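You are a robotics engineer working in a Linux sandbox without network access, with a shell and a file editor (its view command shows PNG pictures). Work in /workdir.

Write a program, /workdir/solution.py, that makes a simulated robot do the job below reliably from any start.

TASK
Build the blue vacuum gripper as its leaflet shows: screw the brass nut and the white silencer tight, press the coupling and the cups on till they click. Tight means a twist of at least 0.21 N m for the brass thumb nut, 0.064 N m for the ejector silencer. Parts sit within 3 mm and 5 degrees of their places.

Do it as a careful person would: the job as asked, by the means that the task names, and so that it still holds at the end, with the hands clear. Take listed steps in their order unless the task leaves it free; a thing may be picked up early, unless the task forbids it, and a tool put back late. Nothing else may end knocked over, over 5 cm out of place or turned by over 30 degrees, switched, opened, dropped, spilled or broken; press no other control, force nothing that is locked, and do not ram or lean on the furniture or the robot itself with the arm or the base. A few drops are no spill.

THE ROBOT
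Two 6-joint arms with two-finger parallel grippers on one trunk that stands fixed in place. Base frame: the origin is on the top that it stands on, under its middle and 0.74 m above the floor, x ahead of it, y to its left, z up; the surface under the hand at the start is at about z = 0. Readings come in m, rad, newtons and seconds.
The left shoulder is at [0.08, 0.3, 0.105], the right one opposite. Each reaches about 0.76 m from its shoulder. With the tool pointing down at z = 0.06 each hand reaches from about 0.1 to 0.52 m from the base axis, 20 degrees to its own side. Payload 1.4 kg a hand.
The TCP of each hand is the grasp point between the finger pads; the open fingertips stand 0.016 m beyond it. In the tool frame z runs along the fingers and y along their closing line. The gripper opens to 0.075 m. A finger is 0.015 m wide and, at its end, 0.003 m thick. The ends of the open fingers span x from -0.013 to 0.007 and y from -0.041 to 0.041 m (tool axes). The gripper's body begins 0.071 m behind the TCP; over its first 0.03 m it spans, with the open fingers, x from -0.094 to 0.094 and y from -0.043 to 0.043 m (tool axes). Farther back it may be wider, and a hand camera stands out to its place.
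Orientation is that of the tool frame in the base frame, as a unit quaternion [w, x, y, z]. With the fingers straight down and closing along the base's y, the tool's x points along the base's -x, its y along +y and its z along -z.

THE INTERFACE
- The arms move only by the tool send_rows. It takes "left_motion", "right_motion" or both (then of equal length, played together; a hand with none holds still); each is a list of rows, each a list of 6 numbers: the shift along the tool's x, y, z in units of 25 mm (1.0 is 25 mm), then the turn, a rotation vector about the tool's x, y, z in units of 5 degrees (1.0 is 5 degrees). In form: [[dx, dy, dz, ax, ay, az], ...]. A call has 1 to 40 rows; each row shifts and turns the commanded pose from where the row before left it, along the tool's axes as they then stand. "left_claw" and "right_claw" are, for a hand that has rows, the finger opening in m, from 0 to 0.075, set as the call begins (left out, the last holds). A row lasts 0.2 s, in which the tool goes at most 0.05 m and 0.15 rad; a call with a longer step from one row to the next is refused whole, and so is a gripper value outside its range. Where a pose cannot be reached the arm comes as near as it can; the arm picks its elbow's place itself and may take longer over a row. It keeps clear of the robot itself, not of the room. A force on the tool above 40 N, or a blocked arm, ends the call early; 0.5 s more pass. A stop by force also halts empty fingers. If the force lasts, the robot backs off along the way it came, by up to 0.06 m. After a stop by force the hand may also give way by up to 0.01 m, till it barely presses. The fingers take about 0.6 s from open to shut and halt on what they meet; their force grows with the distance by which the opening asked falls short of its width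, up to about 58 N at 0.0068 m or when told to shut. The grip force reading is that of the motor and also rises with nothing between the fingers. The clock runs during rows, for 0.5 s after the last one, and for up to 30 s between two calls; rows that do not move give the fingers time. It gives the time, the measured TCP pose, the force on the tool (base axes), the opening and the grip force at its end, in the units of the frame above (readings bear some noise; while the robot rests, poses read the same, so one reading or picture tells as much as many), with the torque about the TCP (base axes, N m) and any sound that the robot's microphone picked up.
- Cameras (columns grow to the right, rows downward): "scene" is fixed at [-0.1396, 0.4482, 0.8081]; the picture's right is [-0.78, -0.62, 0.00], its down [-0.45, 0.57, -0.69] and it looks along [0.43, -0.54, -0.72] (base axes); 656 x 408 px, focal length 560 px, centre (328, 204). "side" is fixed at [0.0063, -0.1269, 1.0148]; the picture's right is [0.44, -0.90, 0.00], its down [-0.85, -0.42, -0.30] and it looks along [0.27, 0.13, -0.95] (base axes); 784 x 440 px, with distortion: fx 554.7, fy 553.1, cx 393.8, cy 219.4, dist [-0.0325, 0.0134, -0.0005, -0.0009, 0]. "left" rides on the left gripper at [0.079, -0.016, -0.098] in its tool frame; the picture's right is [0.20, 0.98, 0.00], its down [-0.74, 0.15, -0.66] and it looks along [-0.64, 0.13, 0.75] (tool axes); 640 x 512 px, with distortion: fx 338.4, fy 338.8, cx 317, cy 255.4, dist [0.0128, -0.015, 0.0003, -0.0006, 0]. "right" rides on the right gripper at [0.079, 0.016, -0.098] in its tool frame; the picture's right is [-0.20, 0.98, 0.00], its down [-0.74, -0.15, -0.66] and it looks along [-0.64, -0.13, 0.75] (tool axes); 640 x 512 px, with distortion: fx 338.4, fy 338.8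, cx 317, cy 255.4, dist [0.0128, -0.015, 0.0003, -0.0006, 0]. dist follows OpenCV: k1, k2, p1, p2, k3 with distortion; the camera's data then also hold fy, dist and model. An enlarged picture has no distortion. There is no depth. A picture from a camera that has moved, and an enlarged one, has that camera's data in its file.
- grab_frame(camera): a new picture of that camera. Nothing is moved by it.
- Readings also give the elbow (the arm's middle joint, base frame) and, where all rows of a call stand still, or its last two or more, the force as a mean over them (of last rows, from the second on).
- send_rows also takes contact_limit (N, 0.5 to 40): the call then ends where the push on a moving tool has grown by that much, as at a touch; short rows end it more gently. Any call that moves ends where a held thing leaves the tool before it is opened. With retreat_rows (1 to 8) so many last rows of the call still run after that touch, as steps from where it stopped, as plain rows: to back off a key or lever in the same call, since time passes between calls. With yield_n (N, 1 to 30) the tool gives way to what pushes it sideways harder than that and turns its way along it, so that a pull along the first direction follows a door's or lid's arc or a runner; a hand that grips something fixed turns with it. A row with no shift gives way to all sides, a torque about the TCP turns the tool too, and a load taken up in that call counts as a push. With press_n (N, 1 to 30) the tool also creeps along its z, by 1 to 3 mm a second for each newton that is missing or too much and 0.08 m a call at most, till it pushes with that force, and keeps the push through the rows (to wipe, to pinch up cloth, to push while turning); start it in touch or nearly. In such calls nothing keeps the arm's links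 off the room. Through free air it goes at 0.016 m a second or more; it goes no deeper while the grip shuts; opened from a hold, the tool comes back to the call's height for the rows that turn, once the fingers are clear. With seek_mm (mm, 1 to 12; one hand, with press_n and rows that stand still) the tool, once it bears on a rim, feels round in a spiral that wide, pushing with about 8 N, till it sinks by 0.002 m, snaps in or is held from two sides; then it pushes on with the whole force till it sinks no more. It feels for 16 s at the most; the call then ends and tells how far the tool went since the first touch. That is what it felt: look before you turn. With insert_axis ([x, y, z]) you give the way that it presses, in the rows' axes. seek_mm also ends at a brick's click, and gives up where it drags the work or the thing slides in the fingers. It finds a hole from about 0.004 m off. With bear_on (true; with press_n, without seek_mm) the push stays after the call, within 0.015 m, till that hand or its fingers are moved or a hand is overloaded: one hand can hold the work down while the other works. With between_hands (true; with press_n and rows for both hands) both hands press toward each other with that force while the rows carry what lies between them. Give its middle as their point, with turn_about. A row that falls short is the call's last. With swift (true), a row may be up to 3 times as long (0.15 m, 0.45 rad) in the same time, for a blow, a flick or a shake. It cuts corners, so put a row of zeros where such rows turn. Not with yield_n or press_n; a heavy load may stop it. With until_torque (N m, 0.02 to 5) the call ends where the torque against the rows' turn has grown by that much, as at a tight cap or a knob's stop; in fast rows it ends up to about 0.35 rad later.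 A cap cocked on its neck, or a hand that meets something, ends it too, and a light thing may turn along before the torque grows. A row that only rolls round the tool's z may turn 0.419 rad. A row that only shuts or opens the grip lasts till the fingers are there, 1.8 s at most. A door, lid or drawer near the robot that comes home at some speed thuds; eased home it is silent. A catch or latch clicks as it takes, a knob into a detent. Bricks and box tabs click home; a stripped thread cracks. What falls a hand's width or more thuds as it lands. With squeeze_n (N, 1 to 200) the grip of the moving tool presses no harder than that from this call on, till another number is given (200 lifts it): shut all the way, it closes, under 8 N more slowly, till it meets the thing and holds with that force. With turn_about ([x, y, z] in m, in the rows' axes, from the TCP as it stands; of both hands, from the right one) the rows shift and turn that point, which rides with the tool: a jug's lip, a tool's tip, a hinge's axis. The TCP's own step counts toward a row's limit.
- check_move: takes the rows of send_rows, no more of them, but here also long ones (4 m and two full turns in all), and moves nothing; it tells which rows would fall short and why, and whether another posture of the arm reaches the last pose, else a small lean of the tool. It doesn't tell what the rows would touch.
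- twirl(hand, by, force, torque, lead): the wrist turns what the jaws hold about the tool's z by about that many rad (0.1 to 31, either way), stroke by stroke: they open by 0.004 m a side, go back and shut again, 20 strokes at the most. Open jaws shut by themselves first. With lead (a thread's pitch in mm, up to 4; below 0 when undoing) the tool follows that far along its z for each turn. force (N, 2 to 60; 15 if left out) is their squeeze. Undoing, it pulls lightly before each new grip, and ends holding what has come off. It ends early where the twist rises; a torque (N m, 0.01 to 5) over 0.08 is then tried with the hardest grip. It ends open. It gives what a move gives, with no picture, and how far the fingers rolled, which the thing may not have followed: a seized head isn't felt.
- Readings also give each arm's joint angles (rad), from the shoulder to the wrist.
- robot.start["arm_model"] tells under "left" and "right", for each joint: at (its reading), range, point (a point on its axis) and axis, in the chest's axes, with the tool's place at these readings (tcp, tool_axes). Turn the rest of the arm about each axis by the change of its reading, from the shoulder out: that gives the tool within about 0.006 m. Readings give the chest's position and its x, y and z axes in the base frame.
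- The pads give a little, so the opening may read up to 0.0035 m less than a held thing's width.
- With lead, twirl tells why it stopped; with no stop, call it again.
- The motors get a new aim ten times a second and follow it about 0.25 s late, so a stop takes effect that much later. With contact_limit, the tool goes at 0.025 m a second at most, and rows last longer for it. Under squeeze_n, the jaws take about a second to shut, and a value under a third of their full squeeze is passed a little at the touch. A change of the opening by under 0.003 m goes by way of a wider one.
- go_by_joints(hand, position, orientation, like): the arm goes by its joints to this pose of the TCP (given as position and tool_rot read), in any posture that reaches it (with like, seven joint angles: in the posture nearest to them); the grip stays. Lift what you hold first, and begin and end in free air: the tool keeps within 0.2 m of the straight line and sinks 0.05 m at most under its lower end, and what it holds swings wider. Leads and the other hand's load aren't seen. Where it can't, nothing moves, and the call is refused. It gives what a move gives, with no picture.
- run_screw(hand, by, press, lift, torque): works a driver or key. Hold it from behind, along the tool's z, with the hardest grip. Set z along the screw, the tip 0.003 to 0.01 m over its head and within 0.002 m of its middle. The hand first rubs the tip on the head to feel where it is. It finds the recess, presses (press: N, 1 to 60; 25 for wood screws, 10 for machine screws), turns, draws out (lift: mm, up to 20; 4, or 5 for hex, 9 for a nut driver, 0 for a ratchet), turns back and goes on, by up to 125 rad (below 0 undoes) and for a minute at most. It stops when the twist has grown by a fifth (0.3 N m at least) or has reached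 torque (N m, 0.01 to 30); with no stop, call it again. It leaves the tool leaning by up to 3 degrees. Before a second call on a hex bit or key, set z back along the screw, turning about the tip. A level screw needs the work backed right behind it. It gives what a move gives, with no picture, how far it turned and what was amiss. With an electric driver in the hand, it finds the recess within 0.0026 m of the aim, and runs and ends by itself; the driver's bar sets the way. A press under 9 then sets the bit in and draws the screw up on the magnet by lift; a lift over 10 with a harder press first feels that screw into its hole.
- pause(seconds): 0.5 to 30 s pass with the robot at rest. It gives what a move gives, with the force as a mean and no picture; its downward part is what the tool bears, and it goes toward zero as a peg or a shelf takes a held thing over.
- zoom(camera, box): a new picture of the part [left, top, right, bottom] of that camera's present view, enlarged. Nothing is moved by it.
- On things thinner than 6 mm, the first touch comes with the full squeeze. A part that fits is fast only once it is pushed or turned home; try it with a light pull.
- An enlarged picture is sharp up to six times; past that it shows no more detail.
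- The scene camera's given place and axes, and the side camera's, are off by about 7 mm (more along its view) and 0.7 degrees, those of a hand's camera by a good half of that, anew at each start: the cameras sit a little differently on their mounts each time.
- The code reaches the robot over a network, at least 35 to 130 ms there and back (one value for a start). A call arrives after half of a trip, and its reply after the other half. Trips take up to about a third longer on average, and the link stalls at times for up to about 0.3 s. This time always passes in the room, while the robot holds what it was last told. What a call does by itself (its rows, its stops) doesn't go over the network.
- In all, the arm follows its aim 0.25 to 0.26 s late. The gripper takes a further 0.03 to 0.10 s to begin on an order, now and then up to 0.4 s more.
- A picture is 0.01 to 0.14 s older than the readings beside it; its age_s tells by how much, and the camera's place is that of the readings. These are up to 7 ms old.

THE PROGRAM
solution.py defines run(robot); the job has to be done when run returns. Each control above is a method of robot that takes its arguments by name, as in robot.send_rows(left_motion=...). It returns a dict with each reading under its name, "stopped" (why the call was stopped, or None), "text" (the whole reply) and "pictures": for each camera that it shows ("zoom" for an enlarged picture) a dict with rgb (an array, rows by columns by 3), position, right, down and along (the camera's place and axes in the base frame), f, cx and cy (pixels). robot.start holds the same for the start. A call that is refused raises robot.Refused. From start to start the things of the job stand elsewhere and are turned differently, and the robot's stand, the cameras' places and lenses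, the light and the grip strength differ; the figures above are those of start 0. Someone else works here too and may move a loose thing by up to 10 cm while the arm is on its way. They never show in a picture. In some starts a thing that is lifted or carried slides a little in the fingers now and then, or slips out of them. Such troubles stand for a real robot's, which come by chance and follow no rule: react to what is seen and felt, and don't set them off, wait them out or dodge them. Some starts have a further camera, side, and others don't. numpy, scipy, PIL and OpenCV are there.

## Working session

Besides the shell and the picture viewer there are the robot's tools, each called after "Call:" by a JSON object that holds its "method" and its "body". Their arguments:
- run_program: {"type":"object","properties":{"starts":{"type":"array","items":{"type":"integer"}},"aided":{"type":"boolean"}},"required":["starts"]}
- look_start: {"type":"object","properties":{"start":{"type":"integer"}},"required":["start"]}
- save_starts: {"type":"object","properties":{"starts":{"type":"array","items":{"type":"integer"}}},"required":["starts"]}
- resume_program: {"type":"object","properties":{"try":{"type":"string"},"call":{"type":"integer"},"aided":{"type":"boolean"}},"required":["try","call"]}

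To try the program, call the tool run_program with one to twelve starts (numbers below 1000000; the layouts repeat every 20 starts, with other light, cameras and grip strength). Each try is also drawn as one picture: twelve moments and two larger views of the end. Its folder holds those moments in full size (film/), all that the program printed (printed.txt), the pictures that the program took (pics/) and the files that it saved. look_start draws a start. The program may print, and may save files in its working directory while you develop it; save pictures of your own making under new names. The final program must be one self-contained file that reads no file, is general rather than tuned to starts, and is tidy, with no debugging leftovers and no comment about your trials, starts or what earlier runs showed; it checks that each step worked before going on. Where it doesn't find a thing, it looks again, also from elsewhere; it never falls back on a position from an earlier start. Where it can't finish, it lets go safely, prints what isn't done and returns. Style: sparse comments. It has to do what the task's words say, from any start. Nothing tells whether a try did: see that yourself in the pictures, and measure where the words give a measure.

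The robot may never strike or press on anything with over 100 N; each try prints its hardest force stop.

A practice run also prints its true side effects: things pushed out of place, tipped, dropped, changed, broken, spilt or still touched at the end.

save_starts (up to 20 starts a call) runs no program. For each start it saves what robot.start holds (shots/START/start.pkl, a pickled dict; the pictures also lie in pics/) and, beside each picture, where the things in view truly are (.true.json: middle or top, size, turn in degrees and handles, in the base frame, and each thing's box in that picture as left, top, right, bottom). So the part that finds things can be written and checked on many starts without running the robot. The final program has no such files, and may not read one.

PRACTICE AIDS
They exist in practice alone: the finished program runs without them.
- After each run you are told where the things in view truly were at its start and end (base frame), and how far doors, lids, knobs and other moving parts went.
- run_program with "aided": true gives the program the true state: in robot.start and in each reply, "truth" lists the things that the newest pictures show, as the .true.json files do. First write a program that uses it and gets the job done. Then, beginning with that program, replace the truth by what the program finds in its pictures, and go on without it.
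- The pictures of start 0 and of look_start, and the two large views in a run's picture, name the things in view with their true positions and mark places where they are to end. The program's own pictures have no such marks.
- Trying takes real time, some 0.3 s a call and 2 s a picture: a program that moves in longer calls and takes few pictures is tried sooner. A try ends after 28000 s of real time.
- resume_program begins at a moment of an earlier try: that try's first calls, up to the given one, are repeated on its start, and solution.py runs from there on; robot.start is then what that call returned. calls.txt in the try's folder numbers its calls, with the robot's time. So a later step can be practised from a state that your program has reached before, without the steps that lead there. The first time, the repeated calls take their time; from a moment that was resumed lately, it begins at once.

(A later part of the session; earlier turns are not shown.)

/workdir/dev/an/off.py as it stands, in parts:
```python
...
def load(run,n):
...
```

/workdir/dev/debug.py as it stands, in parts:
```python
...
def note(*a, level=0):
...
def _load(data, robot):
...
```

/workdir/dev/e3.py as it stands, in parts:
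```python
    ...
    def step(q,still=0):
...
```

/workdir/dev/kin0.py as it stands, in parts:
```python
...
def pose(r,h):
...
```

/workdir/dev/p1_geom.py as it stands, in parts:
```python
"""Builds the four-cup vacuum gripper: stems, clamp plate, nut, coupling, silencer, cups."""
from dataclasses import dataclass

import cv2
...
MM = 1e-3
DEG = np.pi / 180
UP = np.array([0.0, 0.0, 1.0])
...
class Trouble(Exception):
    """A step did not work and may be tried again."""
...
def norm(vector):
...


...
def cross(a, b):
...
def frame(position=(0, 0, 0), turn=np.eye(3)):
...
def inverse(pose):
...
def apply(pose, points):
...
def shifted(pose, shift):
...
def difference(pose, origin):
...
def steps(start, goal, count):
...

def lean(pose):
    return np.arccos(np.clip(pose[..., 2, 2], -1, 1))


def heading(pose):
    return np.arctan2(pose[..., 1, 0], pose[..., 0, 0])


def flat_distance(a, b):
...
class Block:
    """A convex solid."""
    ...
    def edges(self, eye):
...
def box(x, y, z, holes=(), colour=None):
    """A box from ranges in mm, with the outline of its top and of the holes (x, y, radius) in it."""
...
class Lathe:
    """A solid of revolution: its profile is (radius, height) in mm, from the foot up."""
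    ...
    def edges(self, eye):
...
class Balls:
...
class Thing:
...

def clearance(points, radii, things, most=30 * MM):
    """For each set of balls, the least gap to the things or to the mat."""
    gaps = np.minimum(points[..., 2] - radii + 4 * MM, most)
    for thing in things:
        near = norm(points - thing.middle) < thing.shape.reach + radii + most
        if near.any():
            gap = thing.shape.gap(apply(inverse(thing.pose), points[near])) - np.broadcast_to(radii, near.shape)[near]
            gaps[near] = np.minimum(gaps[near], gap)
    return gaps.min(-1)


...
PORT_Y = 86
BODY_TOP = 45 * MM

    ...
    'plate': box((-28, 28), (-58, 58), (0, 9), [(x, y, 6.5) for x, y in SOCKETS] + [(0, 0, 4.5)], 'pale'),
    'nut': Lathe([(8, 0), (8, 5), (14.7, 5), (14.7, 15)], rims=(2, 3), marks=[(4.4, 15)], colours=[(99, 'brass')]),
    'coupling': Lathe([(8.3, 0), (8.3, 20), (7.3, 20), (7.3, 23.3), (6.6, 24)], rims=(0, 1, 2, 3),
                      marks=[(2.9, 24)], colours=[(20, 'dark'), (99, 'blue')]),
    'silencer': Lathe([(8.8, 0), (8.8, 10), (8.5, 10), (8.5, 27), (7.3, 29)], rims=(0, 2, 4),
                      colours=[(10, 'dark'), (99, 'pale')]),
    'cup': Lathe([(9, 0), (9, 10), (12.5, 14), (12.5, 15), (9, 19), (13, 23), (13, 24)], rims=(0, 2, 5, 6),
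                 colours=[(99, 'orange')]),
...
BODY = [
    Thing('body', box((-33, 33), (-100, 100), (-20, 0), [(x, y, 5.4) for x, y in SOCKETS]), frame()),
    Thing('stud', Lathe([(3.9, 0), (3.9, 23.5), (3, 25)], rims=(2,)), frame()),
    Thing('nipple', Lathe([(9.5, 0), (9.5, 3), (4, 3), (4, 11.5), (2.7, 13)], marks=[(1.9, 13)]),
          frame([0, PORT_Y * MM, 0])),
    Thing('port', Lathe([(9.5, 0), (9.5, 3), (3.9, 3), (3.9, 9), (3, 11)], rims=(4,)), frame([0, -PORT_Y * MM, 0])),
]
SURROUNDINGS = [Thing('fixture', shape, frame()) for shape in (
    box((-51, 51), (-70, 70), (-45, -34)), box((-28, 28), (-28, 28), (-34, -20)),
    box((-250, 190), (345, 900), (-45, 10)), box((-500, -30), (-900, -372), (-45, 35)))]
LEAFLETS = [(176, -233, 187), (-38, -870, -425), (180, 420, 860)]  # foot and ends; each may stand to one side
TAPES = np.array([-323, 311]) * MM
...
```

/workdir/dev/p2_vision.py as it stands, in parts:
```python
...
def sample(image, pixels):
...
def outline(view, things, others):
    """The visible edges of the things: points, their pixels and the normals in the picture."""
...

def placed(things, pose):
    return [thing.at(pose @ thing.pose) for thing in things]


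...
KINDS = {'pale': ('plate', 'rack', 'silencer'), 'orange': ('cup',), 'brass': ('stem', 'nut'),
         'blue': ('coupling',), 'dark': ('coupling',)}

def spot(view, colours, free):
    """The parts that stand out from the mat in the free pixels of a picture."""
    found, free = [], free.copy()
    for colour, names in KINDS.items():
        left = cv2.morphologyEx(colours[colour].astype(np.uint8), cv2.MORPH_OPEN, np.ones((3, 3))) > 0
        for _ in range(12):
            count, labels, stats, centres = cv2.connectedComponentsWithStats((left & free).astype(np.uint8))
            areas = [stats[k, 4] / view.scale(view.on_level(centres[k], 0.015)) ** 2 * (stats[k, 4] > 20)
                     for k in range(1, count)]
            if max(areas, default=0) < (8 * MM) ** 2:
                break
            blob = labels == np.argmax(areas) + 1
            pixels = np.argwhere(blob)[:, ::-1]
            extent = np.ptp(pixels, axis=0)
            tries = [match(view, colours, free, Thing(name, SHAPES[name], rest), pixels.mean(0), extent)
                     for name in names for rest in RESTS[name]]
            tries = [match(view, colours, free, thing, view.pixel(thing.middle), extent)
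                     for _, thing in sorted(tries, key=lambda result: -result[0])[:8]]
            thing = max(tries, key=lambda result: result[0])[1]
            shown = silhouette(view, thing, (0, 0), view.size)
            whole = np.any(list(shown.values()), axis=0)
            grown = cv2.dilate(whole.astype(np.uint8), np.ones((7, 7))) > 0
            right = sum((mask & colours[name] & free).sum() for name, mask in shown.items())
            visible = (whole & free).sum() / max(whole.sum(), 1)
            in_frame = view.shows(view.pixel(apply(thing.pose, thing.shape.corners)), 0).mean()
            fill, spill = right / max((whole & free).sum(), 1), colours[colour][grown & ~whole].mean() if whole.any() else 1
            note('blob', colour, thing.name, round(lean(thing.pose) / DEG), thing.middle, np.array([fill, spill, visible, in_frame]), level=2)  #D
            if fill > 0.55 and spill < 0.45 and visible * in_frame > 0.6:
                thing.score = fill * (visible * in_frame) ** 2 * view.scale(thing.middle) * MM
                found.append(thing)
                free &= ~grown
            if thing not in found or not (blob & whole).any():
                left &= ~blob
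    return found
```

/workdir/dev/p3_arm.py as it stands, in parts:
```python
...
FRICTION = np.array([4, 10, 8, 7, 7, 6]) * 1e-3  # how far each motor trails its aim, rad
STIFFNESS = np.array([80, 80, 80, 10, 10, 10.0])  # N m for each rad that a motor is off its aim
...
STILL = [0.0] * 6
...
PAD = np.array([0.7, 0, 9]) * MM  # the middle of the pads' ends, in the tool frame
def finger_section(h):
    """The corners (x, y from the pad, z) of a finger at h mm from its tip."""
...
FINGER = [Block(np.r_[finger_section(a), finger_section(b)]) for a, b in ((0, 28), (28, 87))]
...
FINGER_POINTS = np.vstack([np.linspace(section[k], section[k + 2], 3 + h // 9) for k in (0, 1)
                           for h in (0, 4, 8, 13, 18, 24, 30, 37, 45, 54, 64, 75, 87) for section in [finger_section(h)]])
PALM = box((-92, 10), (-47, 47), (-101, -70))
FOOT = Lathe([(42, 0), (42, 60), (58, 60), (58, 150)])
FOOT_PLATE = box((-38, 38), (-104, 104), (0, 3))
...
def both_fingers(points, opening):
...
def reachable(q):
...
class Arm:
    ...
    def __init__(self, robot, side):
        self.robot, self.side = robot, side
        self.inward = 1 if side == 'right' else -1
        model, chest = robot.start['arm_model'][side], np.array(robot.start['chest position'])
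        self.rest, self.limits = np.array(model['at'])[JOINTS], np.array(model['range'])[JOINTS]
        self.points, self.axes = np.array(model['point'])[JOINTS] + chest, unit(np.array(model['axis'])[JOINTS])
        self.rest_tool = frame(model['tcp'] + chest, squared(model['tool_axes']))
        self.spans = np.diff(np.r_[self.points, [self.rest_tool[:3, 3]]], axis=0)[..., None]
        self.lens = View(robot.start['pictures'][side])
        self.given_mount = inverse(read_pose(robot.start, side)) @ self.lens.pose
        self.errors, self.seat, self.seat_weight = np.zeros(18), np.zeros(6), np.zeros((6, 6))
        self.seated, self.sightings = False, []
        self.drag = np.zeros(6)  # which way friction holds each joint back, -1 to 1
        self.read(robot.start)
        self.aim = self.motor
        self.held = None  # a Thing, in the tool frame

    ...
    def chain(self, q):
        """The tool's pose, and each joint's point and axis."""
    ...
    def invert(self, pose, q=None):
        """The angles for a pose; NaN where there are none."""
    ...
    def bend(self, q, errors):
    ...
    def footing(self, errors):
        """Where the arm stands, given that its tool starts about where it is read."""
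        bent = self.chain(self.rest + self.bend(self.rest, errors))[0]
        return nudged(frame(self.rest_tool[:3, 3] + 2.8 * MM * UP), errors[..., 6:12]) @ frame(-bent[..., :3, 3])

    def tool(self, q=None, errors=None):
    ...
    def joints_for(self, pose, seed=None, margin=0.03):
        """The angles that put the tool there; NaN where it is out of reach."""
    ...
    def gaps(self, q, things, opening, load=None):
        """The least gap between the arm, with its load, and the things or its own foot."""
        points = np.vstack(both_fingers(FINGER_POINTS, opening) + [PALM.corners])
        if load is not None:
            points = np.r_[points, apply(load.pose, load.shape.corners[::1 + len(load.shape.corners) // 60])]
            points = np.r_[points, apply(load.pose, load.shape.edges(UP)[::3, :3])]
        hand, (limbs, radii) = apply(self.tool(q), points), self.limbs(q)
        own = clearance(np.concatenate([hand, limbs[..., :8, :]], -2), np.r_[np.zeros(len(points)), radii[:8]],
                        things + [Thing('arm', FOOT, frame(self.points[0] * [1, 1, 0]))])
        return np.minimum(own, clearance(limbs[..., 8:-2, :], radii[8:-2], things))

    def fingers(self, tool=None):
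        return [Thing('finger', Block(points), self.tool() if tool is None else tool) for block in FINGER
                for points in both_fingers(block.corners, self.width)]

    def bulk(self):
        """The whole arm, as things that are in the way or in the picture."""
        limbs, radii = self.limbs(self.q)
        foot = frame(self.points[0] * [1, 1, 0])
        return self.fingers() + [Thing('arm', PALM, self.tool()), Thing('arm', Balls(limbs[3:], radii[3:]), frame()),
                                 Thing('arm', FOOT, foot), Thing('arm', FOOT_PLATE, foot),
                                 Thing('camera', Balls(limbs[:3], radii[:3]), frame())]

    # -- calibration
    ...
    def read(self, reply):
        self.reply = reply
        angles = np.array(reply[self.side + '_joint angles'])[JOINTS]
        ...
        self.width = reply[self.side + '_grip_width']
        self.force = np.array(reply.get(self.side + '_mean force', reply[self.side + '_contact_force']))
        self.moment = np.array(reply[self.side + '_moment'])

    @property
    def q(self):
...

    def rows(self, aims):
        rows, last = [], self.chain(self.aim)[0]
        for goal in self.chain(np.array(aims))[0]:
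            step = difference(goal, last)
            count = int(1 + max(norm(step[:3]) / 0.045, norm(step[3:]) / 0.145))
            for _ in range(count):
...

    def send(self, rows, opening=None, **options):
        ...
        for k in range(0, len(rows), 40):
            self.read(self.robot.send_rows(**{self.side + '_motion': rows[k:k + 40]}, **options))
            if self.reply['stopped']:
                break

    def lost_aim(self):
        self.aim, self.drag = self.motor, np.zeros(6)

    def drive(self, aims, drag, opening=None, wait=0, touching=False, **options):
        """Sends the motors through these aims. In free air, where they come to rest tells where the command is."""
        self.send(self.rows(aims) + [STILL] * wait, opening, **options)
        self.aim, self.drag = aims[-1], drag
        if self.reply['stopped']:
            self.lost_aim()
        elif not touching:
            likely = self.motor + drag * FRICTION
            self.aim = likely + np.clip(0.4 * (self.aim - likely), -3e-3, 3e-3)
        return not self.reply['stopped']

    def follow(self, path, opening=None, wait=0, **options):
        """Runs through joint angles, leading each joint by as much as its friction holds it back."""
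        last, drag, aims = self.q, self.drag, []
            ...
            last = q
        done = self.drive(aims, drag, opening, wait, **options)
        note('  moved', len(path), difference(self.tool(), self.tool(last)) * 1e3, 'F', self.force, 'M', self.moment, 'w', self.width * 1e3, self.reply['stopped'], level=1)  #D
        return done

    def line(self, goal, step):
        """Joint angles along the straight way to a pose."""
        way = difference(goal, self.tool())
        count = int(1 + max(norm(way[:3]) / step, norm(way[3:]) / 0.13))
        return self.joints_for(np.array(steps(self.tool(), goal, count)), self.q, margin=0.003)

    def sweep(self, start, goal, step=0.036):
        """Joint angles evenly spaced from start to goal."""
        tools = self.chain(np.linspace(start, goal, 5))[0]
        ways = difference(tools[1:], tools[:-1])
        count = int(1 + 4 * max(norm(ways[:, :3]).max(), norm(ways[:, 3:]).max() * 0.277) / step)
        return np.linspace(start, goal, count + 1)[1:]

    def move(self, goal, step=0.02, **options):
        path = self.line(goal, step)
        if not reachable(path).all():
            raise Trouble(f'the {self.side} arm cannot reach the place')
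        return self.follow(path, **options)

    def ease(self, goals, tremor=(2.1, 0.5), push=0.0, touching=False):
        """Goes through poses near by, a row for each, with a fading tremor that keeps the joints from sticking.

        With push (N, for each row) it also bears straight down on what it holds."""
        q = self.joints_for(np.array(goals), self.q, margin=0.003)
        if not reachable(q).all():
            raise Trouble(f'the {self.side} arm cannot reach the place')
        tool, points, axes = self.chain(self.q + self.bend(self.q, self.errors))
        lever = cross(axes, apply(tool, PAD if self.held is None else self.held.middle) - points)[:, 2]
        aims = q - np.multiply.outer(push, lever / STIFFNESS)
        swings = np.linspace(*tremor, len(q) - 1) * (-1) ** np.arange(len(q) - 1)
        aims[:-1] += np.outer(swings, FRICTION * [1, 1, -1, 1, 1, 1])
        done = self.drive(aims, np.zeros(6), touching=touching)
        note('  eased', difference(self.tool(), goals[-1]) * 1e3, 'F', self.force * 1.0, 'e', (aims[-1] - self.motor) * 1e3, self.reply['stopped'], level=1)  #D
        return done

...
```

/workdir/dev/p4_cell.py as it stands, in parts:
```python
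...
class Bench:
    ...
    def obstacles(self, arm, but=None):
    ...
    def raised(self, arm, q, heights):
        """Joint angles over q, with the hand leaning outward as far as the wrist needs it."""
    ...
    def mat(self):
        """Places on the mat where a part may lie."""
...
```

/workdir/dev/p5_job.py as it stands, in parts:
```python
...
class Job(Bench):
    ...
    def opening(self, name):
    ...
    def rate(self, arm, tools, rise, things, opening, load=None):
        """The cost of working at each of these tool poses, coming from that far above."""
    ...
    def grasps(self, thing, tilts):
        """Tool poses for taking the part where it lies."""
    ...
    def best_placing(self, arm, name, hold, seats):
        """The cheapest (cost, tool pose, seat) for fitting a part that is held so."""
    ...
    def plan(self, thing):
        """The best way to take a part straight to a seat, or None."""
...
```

View /tmp/v.png

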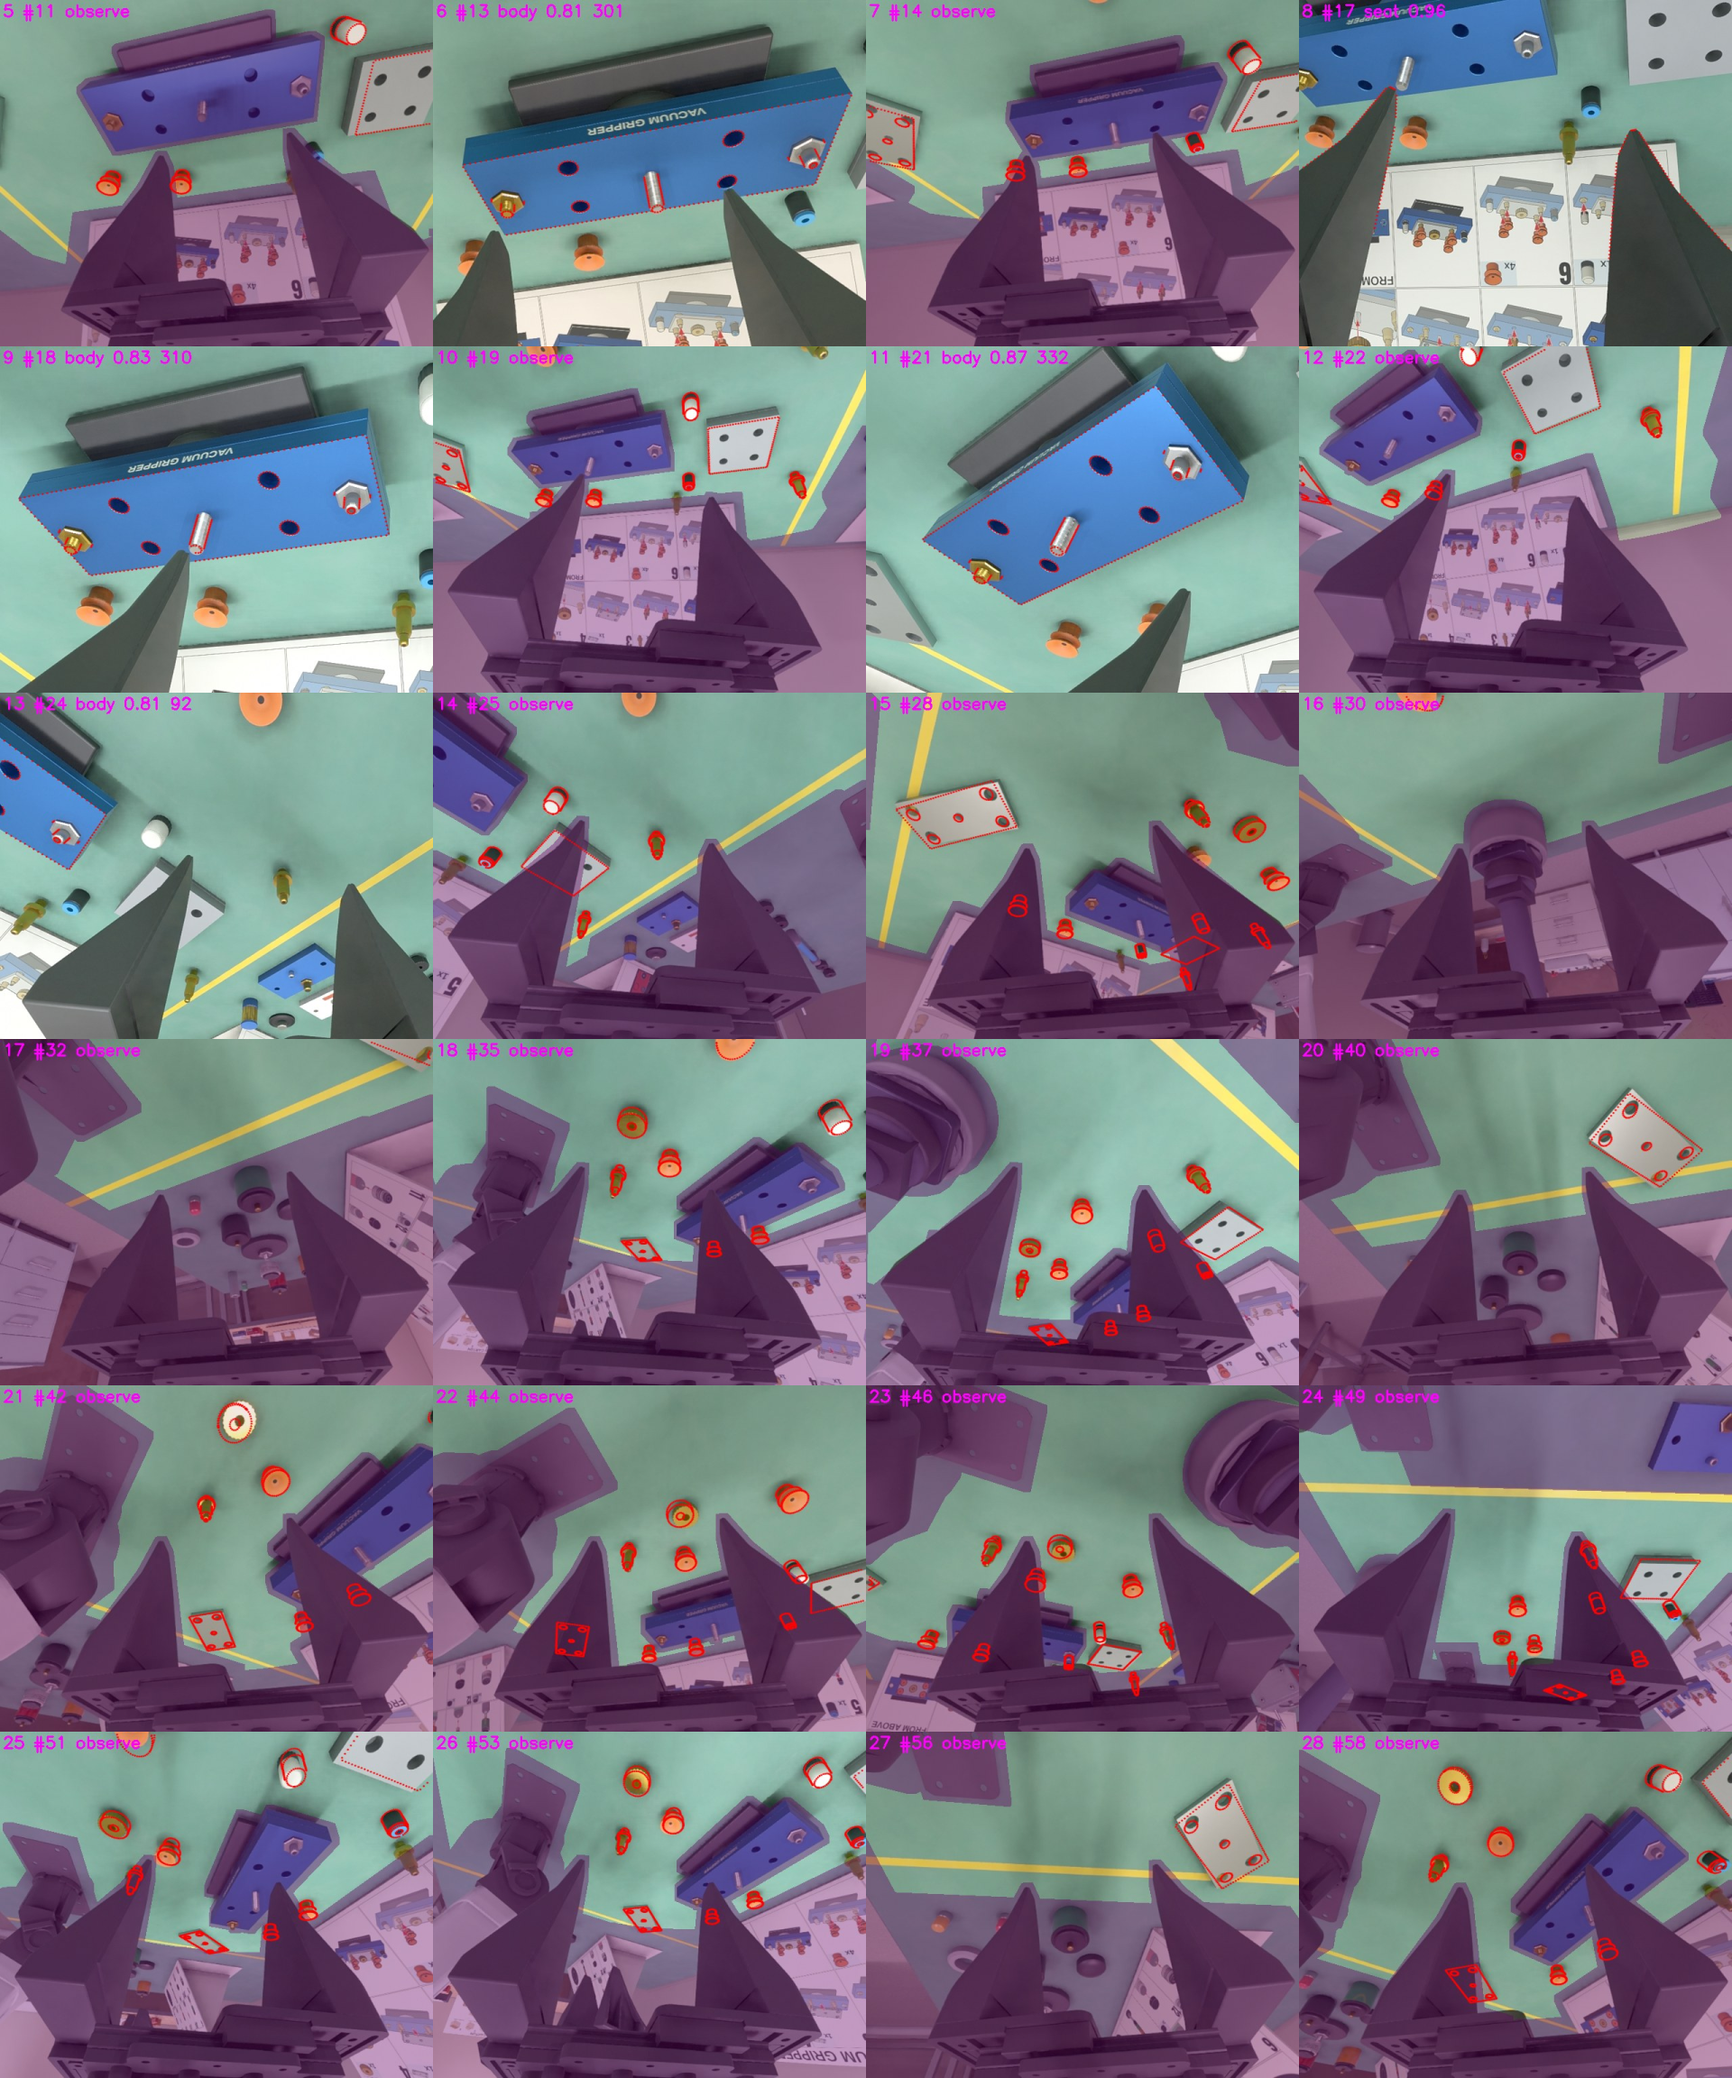

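```bash
cd /workdir; ls runs/016_start4/ck_* | xargs -n1 basename | tr '\n' ' '; grep -n '\[4[3-6][0-9] ' runs/016_start4/log.txt | cut -c1-200 | tail -22; cat > /tmp/s7.py <<'E'
exec(open('/workdir/dev/an/off.py').read())
import time
f=glob.glob('/workdir/runs/016_start4/ck_173_stem.pkl')[0]
job=_load(open(f,'rb').read(),None)
for a in job.arms: print(a.side,a.q,a.tool()[:3,3],a.limits.T)
for t in job.loose: print(t.name,t.middle*1e3,heading(t.pose)/DEG)
t=[t for t in job.loose if t.name=='stem'][0]
t0=time.time(); p=job.plan(t); print(time.time()-t0)
arm=p.arm; goal=arm.joints_for(shifted(p.grasp,UP*p.rise)); print(goal,p.rise)
things=job.obstacles(arm)
for q in (arm.q,goal):
  print([(x.name,round(float(arm.gaps(q[None],[x],0.026)[0])*1e3,1)) for x in things if arm.gaps(q[None],[x],0.026)[0]<0.028], len(job.raised(arm,q,[0.02,0.045,0.075,0.11])))
for name in ('plate','nut'):
  t=[t for t in job.loose if t.name==name][0]
  for arm in job.arms:
    for tilt in (0,10,20,30):
      tools=job.grasps(t,[tilt]); rise=t.top+.01-apply(tools[0],finger_section(0))[:,2].min()
      c=job.rate(arm,tools,rise,[o for o in job.obstacles(arm,t) if o.name not in ('arm','finger','camera')],job.opening(name))
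      print(name,arm.side,tilt,c.min().round(1), job.best_placing(arm,name,inverse(tools[c.argmin()])@t.pose,[0])[0])
E
python /tmp/s7.py
```

```text
ck_111_aligned.pkl ck_120_stem.pkl ck_138_aligned.pkl ck_144_stem.pkl ck_160_aligned.pkl ck_173_cup.pkl ck_173_nut.pkl ck_173_plate.pkl ck_173_stem.pkl ck_187_aligned.pkl ck_203_cup.pkl ck_218_aligned.pkl ck_234_cup.pkl ck_250_aligned.pkl ck_264_cup.pkl ck_281_aligned.pkl ck_58_coupling.pkl ck_75_aligned.pkl ck_91_silencer.pkl ck_95_stem.pkl 462:[452 #167] peck stem 6 0.852 [ 4.7 -4.4 11.1]mm F [-1.4  1.7  1.9]
463:  [455 #168]   eased [  4.5  -3.8   6.2 -17.9 -12.5   0.6] F [-0.2  0.5  1.2] e [ 3.5 -0.4 18.2  4.3  0.9  2.6] None
464:[455 #168] peck stem 7 0.726 [ 3.4 -2.5 11.3]mm F [-0.2  0.5  1.2]
465:  [457 #169]   eased [  2.4  -2.8  10.5 -19.9 -11.3   1.8] F [ 0.8 -1.   7.8] e [ 1.6 28.4 30.5 21.7  2.5 -1.3] None
466:[457 #169] down stem [ 2.8 -3.5 10.6]mm F [ 0.8 -1.   7.8]
467:  [459 #170]   eased [ 1.3  0.   1.1 -1.5 -1.4  1.9] F [-1.3  3.  -0.8] e [ 2.1 -0.7  4.7 -2.  -0.1  0.4] None
468:  [460 #171]   grip 0.02 200 w 19.8 0.1 F [-2.2  3.8 -1.4]
469:  [461 #172]   moved 3 [ 1.7 -0.8 -1.9 -3.8 -1.8  1.7] F [-1.1  1.6 -3.2] M [-0.08 -0.04  0.01] w 19.8 None
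470:[461 #173] body left 0.76 149 [ 0.1  0.   0.3 -0.8  6.7 -1.4]
471:[461 #173] FITTED stem 2 0.19 [-0.4 -2.   3.4  4.8 -3.4  0. ]
472:[461 #173] MARK stem
473:[461 #173] plans [(np.float64(6.3), 'left', 30, 3)]
474:[461 #173] FAIL ^^^^^^^^^^^^^^^^^^^^^^^^^^^^^^^^^^^^^^^^^^^^^^
481:[461 #173] MARK plate
482:[461 #173] plans [None]
483:[461 #173] FAIL (name)
490:[461 #173] MARK nut
491:[461 #173] plans [None]
492:[461 #173] FAIL (name)
499:[461 #173] MARK cup
500:[461 #173] plans [(np.float64(5.8), 'right', 0, 1), (np.float64(5.8), 'right', 0, 1), (np.float64(4.7), 'left', 20, 2), (np.float64(4.7), 'left', 20, 2)]
501:  [461 #173] travel left 2 [220.  330.1 190. ]mm
right [-0.2 -0.4  1.9  1.5  1.6  0.1] [ 0.2 -0.3  0.2] [[-2.6 -1.5  0.  -1.5  0.  -2.1]
 [ 3.   2.1  3.1  1.5  3.1  2.1]]
left [ 1.   0.5  1.3  0.8  1.5 -0.1] [ 0.3 -0.1  0.1] [[-2.6 -1.5  0.  -1.5  0.  -2.1]
 [ 3.   2.1  3.1  1.5  3.1  2.1]]
rack [379.4  34.6   9. ] 0.0
cup [ 437.5 -307.9   12. ] 0.0
cup [ 453.3 -212.7   12. ] 0.0
plate [ 333.6 -427.     4.5] 50.0
cup [179.1 -30.8  12. ] 0.0
nut [ 158.6 -137.8    7.5] 0.0
stem [ 179.4 -219.9   23.5] 0.0
cup [ 221.2 -156.8   12. ] 0.0
coupling [420.4   2.9   8.3] 59.99999999999999
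coupling [335.   10.9   8.3] 75.0
1.1040525436401367
[ 1.3  0.7  1.1  0.8  1.6 -0.1] 0.03655858798800485
[('stem', 17.4), ('stem', 14.8)] 4
[('stem', 13.9), ('finger', -8.9), ('arm', -12.0), ('arm', 25.9), ('camera', 18.5)] 4
plate right 0 inf inf
plate right 10 2.9 inf
plate right 20 2.7 inf
plate right 30 2.7 inf
plate left 0 inf inf
plate left 10 inf inf
plate left 20 inf inf
plate left 30 inf 2.402650752600741
nut right 0 2.2 inf
nut right 10 2.5 inf
nut right 20 2.7 inf
nut right 30 2.7 inf
nut left 0 2.3 inf
nut left 10 2.5 inf
nut left 20 2.7 inf
nut left 30 2.7 1.3586653160227833
```

```bash
cd /workdir; cp -r dev tmp/dev_016; python - <<'E'
import re
def sub(path, pairs):
    s=open(path).read()
    for a,b in pairs:
        assert s.count(a)==1,(path,a,s.count(a))
        s=s.replace(a,b)
    open(path,'w').write(s)

sub('dev/p1_geom.py',[
("stems, clamp plate, nut, coupling, silencer, cups","stems, clamp plate, nut, silencer, coupling, cups"),
("from dataclasses import dataclass\n","from dataclasses import dataclass, replace\n"),
("BODY_TOP = 45 * MM","BODY_TOP = 44 * MM"),
("""def clearance(points, radii, things, most=30 * MM):
    \"\"\"For each set of balls, the least gap to the things or to the mat.\"\"\"
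    gaps = np.minimum(points[..., 2] - radii + 4 * MM, most)
""","""def clearance(points, radii, things, floor=0.0, most=30 * MM):
    \"\"\"For each set of balls, the least gap to the things or to a floor.\"\"\"
    gaps = np.minimum(points[..., 2] - radii - floor, most)
"""),
("""    'nut': Lathe([(8, 0), (8, 5), (14.7, 5), (14.7, 15)], rims=(2, 3), marks=[(4.4, 15)], colours=[(99, 'brass')]),
    'coupling': Lathe([(8.3, 0), (8.3, 20), (7.3, 20), (7.3, 23.3), (6.6, 24)], rims=(0, 1, 2, 3),
                      marks=[(2.9, 24)], colours=[(20, 'dark'), (99, 'blue')]),
    'silencer': Lathe([(8.8, 0), (8.8, 10), (8.5, 10), (8.5, 27), (7.3, 29)], rims=(0, 2, 4),
                      colours=[(10, 'dark'), (99, 'pale')]),
""","""    'nut': Lathe([(8, 0), (8, 4.5), (14.4, 4.5), (14.4, 15)], rims=(0, 2, 3), marks=[(4.5, 15), (4.5, 0)],
                 colours=[(99, 'brass')]),
    'coupling': Lathe([(8.1, 0), (8.45, 0.4), (8.45, 19.3), (6, 19.3), (6, 20.3), (7.5, 20.3), (7.5, 23.3), (7, 23.9)],
                      rims=(1, 2, 5, 6), marks=[(2.95, 23.9), (4.25, 0)], colours=[(20, 'dark'), (99, 'blue')]),
    'silencer': Lathe([(9, 0), (9, 9.5), (8.6, 9.5), (8.6, 27), (7.1, 29)], rims=(0, 2, 3, 4),
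                      colours=[(9.5, 'dark'), (99, 'pale')]),
"""),
("(-100, 100), (-20, 0)","(-100, 100), (-18, 0)"),
("Lathe([(9.5, 0), (9.5, 3), (4, 3), (4, 11.5), (2.7, 13)], marks=[(1.9, 13)])","Lathe([(9, 0), (9, 1.5), (8, 3), (4, 3), (4, 11.5), (2.7, 13)], marks=[(1.9, 13)])"),
("""Lathe([(9.5, 0), (9.5, 3), (3.9, 3), (3.9, 9), (3, 11)], rims=(4,)), frame([0, -PORT_Y * MM, 0])),""",
 """Lathe([(9, 0), (9, 1.5), (8, 3), (3.9, 3), (3.9, 9), (3, 11)], rims=(5,)),
          frame([0, -PORT_Y * MM, 0])),"""),
("""SURROUNDINGS = [Thing('fixture', shape, frame()) for shape in (
    box((-51, 51), (-70, 70), (-45, -34)), box((-28, 28), (-28, 28), (-34, -20)),
    box((-250, 190), (345, 900), (-45, 10)), box((-500, -30), (-900, -372), (-45, 35)))]
""","""STAND = [Thing('stand', box(*ranges), frame())
         for ranges in (((-51, 51), (-70, 70), (-44, -33)), ((-28, 28), (-28, 28), (-33, -18)))]
NEIGHBOURS = [Thing('neighbour', box(*ranges), frame())
              for ranges in (((-250, 190), (345, 900), (-44, 10)), ((-500, -30), (-900, -372), (-44, 35)))]
"""),
("""def lean(pose):
    return np.arccos(np.clip(pose[..., 2, 2], -1, 1))
""","""def lean(pose):
    return np.arccos(np.clip(pose[..., 2, 2], -1, 1))


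def attitude(pose):
    \"\"\"0 for upright, 1 for lying, 2 for upside down.\"\"\"
    return np.digitize(lean(pose), [40 * DEG, 140 * DEG])
"""),
])

sub('dev/p3_arm.py',[
("2.8 * MM * UP","1.8 * MM * UP"),
("""        self.drag = np.zeros(6)  # which way friction holds each joint back, -1 to 1
""","""        self.drag = np.zeros(6)  # which way friction holds each joint back, -1 to 1
        self.heard = ''
"""),
("""        points = np.vstack(both_fingers(FINGER_POINTS, opening) + [PALM.corners])
        if load is not None:
            points = np.r_[points, apply(load.pose, load.shape.corners[::1 + len(load.shape.corners) // 60])]
            points = np.r_[points, apply(load.pose, load.shape.edges(UP)[::3, :3])]
        hand, (limbs, radii) = apply(self.tool(q), points), self.limbs(q)
        own = clearance(np.concatenate([hand, limbs[..., :8, :]], -2), np.r_[np.zeros(len(points)), radii[:8]],
                        things + [Thing('arm', FOOT, frame(self.points[0] * [1, 1, 0]))])
        return np.minimum(own, clearance(limbs[..., 8:-2, :], radii[8:-2], things))

    def fingers(self, tool=None):
        return [Thing('finger', Block(points), self.tool() if tool is None else tool) for block in FINGER
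                for points in both_fingers(block.corners, self.width)]

    def bulk(self):
        \"\"\"The whole arm, as things that are in the way or in the picture.\"\"\"
        limbs, radii = self.limbs(self.q)
        foot = frame(self.points[0] * [1, 1, 0])
        return self.fingers() + [Thing('arm', PALM, self.tool()), Thing('arm', Balls(limbs[3:], radii[3:]), frame()),
                                 Thing('arm', FOOT, foot), Thing('arm', FOOT_PLATE, foot),
                                 Thing('camera', Balls(limbs[:3], radii[:3]), frame())]
""","""        points = np.vstack([PALM.corners] + both_fingers(FINGER_POINTS, opening))
        if load is not None:
            points = np.r_[points, apply(load.pose, load.shape.corners[::1 + len(load.shape.corners) // 60])]
            points = np.r_[points, apply(load.pose, load.shape.edges(UP)[::3, :3])]
        hand, (limbs, radii) = apply(self.tool(q), points), self.limbs(q)
        floor = np.r_[np.zeros(16), np.full(len(points) - 8, -4 * MM)]  # fingers and load may skim the mat
        own = clearance(np.concatenate([limbs[..., :8, :], hand], -2), np.r_[radii[:8], np.zeros(len(points))],
                        things + self.foot()[:1], floor)
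        return np.minimum(own, clearance(limbs[..., 8:-2, :], radii[8:-2], things))

    def foot(self):
        return [Thing('arm', shape, frame(self.points[0] * [1, 1, 0])) for shape in (FOOT, FOOT_PLATE)]

    def fingers(self, tool=None):
        return [Thing('finger', Block(points), self.tool() if tool is None else tool) for block in FINGER
                for points in both_fingers(block.corners, self.width)]

    def bulk(self, q=None):
        \"\"\"The whole arm, as things that are in the way or in the picture; the camera comes last.\"\"\"
        q = self.q if q is None else q
        tool, (limbs, radii) = self.tool(q), self.limbs(q)
        balls = [Thing('arm', Balls(limbs[some], radii[some]), frame()) for some in (slice(3, None), slice(3))]
        return self.fingers(tool) + [Thing('arm', PALM, tool)] + self.foot() + balls
"""),
("""        self.force = np.array(reply.get(self.side + '_mean force', reply[self.side + '_contact_force']))
        self.moment = np.array(reply[self.side + '_moment'])
""","""        self.force = np.array(reply.get(self.side + '_mean force', reply[self.side + '_contact_force']))
        self.moment = np.array(reply[self.side + '_moment'])
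        self.heard += str(reply.get('heard', ''))
"""),
("""    def rows(self, aims):""","""    def rows(self, aims, swift):"""),
("norm(step[3:]) / 0.145))","norm(step[3:]) / (0.4 if swift else 0.145)))"),
("""            self.read(self.robot.send_rows(**{self.side + '_motion': rows[k:k + 40]}, **options))
            if self.reply['stopped']:
                break
""","""            try:
                self.read(self.robot.send_rows(**{self.side + '_motion': rows[k:k + 40]}, **options))
            except self.robot.Refused as refusal:
                self.lost_aim()
                raise Trouble(f'a move was refused: {refusal}')
            if self.reply['stopped']:
                self.lost_aim()
                raise Trouble(f'the {self.side} arm was stopped: {self.reply["stopped"]}')
"""),
("""        self.send(self.rows(aims) + [STILL] * wait, opening, **options)
        self.aim, self.drag = aims[-1], drag
        if self.reply['stopped']:
            self.lost_aim()
        elif not touching:
            likely = self.motor + drag * FRICTION
            self.aim = likely + np.clip(0.4 * (self.aim - likely), -3e-3, 3e-3)
        return not self.reply['stopped']

    def follow(self, path, opening=None, wait=0, **options):
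""","""        self.send(self.rows(aims, options.get('swift')) + [STILL] * wait, opening, **options)
        self.aim, self.drag = aims[-1], drag
        if not touching:
            likely = self.motor + drag * FRICTION
            self.aim = likely + np.clip(0.4 * (self.aim - likely), -3e-3, 3e-3)

    def correct(self, shift):
        \"\"\"Takes note that the command lies that far from where it was thought to be.\"\"\"
        aim = self.invert(shifted(self.chain(self.aim)[0], shift), self.aim)
        if reachable(aim):
            self.aim = aim

    def bearing(self, q):
        \"\"\"How far each motor must be led to push down with one newton on what the fingers hold.\"\"\"
        tool, points, axes = self.chain(q + self.bend(q, self.errors))
        point = apply(tool, PAD if self.held is None else self.held.middle)
        return -cross(axes, point[..., None, :] - points)[..., 2] / STIFFNESS

    def follow(self, path, opening=None, wait=0, push=0.0, **options):
"""),
("""        done = self.drive(aims, drag, opening, wait, **options)
""","""        self.drive(aims + push * self.bearing(path), drag, opening, wait, **options)
"""),
("""'w', self.width * 1e3, self.reply['stopped'], level=1)  #D
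        return done

    def line(self, goal, step):
        \"\"\"Joint angles along the straight way to a pose.\"\"\"
        way = difference(goal, self.tool())
        count = int(1 + max(norm(way[:3]) / step, norm(way[3:]) / 0.13))
        return self.joints_for(np.array(steps(self.tool(), goal, count)), self.q, margin=0.003)
""","""'w', self.width * 1e3, self.reply['stopped'], level=1)  #D

    def path(self, poses):
        \"\"\"Joint angles for poses near the present one.\"\"\"
        q = self.joints_for(np.array(poses), self.q, margin=0.003)
        if not reachable(q).all():
            raise Trouble(f'the {self.side} arm cannot reach the place')
        return q
"""),
("""    def move(self, goal, step=0.02, **options):
        path = self.line(goal, step)
        if not reachable(path).all():
            raise Trouble(f'the {self.side} arm cannot reach the place')
        return self.follow(path, **options)
""","""    def move(self, *corners, step=0.012, **options):
        \"\"\"Goes straight from corner to corner.\"\"\"
        poses = [self.tool()]
        for corner in corners:
            way = difference(corner, poses[-1])
            poses += steps(poses[-1], corner, int(1 + max(norm(way[:3]) / step, norm(way[3:]) / 0.13)))
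        self.follow(self.path(poses[1:]), **options)
"""),
("""        q = self.joints_for(np.array(goals), self.q, margin=0.003)
        if not reachable(q).all():
            raise Trouble(f'the {self.side} arm cannot reach the place')
        tool, points, axes = self.chain(self.q + self.bend(self.q, self.errors))
        lever = cross(axes, apply(tool, PAD if self.held is None else self.held.middle) - points)[:, 2]
        aims = q - np.multiply.outer(push, lever / STIFFNESS)
        swings = np.linspace(*tremor, len(q) - 1) * (-1) ** np.arange(len(q) - 1)
""","""        aims = self.path(goals) + np.multiply.outer(push, self.bearing(self.q))
        swings = np.linspace(*tremor, len(aims) - 1) * (-1) ** np.arange(len(aims) - 1)
"""),
("        done = self.drive(aims, np.zeros(6), touching=touching)\n","        self.drive(aims, np.zeros(6), touching=touching)\n"),
("""self.reply['stopped'], level=1)  #D
        return done

    def settle(self, goal, within, tries=3, point=(0, 0, 0)):
        \"\"\"Corrects until a point of the tool lies that near to where the goal has it.\"\"\"
        for _ in range(tries):
            miss = apply(self.tool(), point) - apply(goal, point)
            if norm(miss * [1, 1, 0.6]) < within and norm(difference(self.tool(), goal)[3:]) < 0.4 * DEG + 8 * within:
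                return True
            self.ease(steps(self.tool(), goal, 3) + [goal] * 6)
        return False

    def grip(self, opening, force=200, wait=4):
        self.send([STILL] * wait, opening, squeeze_n=force)
        note('  grip', opening, force, 'w', self.width * 1e3, self.reply[self.side + '_finger_force'], 'F', self.force, level=1)  #D
""","""self.reply['stopped'], level=1)  #D

    def settle(self, goal, within, tries=2):
        for _ in range(tries):
            miss = difference(self.tool(), goal)
            if norm(miss[:3] * [1, 1, 0.6]) > within or norm(miss[3:]) > 0.4 * DEG + 8 * within:
                self.ease(steps(self.tool(), goal, 3) + [goal] * 6)

    def open(self, opening):
        self.held = None
        self.send([STILL] * 2, opening, squeeze_n=200)
        note('  open', opening, 'w', self.width * 1e3, 'F', self.force, level=1)  #D

    def shut(self, force):
        for _ in range(3):
            self.send([STILL] * 3, 0, squeeze_n=force)
            note('  shut', force, 'w', self.width * 1e3, self.reply[self.side + '_finger_force'], 'F', self.force, level=1)  #D
            if self.reply[self.side + '_finger_force'] > 0.7 * min(force, 40):
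                break
"""),
])

sub('dev/p2_vision.py',[
("""def spot(view, colours, free):
    \"\"\"The parts that stand out from the mat in the free pixels of a picture.\"\"\"
    found, free = [], free.copy()
    for colour, names in KINDS.items():
        left = cv2.morphologyEx(colours[colour].astype(np.uint8), cv2.MORPH_OPEN, np.ones((3, 3))) > 0
""","""def spot(view, colours, free, ground):
    \"\"\"The parts that stand out from the ground, as far as the free pixels of a picture show them.\"\"\"
    found, free = [], free.copy()
    for colour, names in KINDS.items():
        left = (cv2.morphologyEx(colours[colour].astype(np.uint8), cv2.MORPH_OPEN, np.ones((3, 3))) > 0) & ground
"""),
("""            right = sum((mask & colours[name] & free).sum() for name, mask in shown.items())
""","""            right, area = np.array([((mask & free & colours[name]).sum(), (mask & free).sum())
                                    for name, mask in shown.items()]).T
"""),
("""            fill, spill = right / max((whole & free).sum(), 1), colours[colour][grown & ~whole].mean() if whole.any() else 1
""","""            fill = right.sum() / max(area.sum(), 1) * (right >= 0.25 * area).all()
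            spill = (colours[colour] & ground & grown & ~whole).sum() / max((grown & ~whole).sum(), 1)
"""),
("""def placed(things, pose):""","""def edge_worth(view, signal, thing, others, step):
    \"\"\"How strongly a blurred picture changes across the thing's outline.\"\"\"
    _, pixels, normals = outline(view, [thing], others)
    if len(pixels) < 12:
        return 0.0
    change = norm(np.subtract(*sample(signal, np.array([pixels + normals * step, pixels - normals * step]))))
    return (change / (change + 1.0)).mean()


def placed(things, pose):"""),
])
E
grep -n "def sight_body" -A3 dev/p4_cell.py | head -5
```

```text
113:    def sight_body(self, arm, view, others, wide=False):
114-        """Fits the body in a hand camera's picture and adds that to the arm's calibration."""
115-        things = placed(BODY, self.body)
116-        others = others + arm.fingers() + placed(self.fitted, self.body)
```

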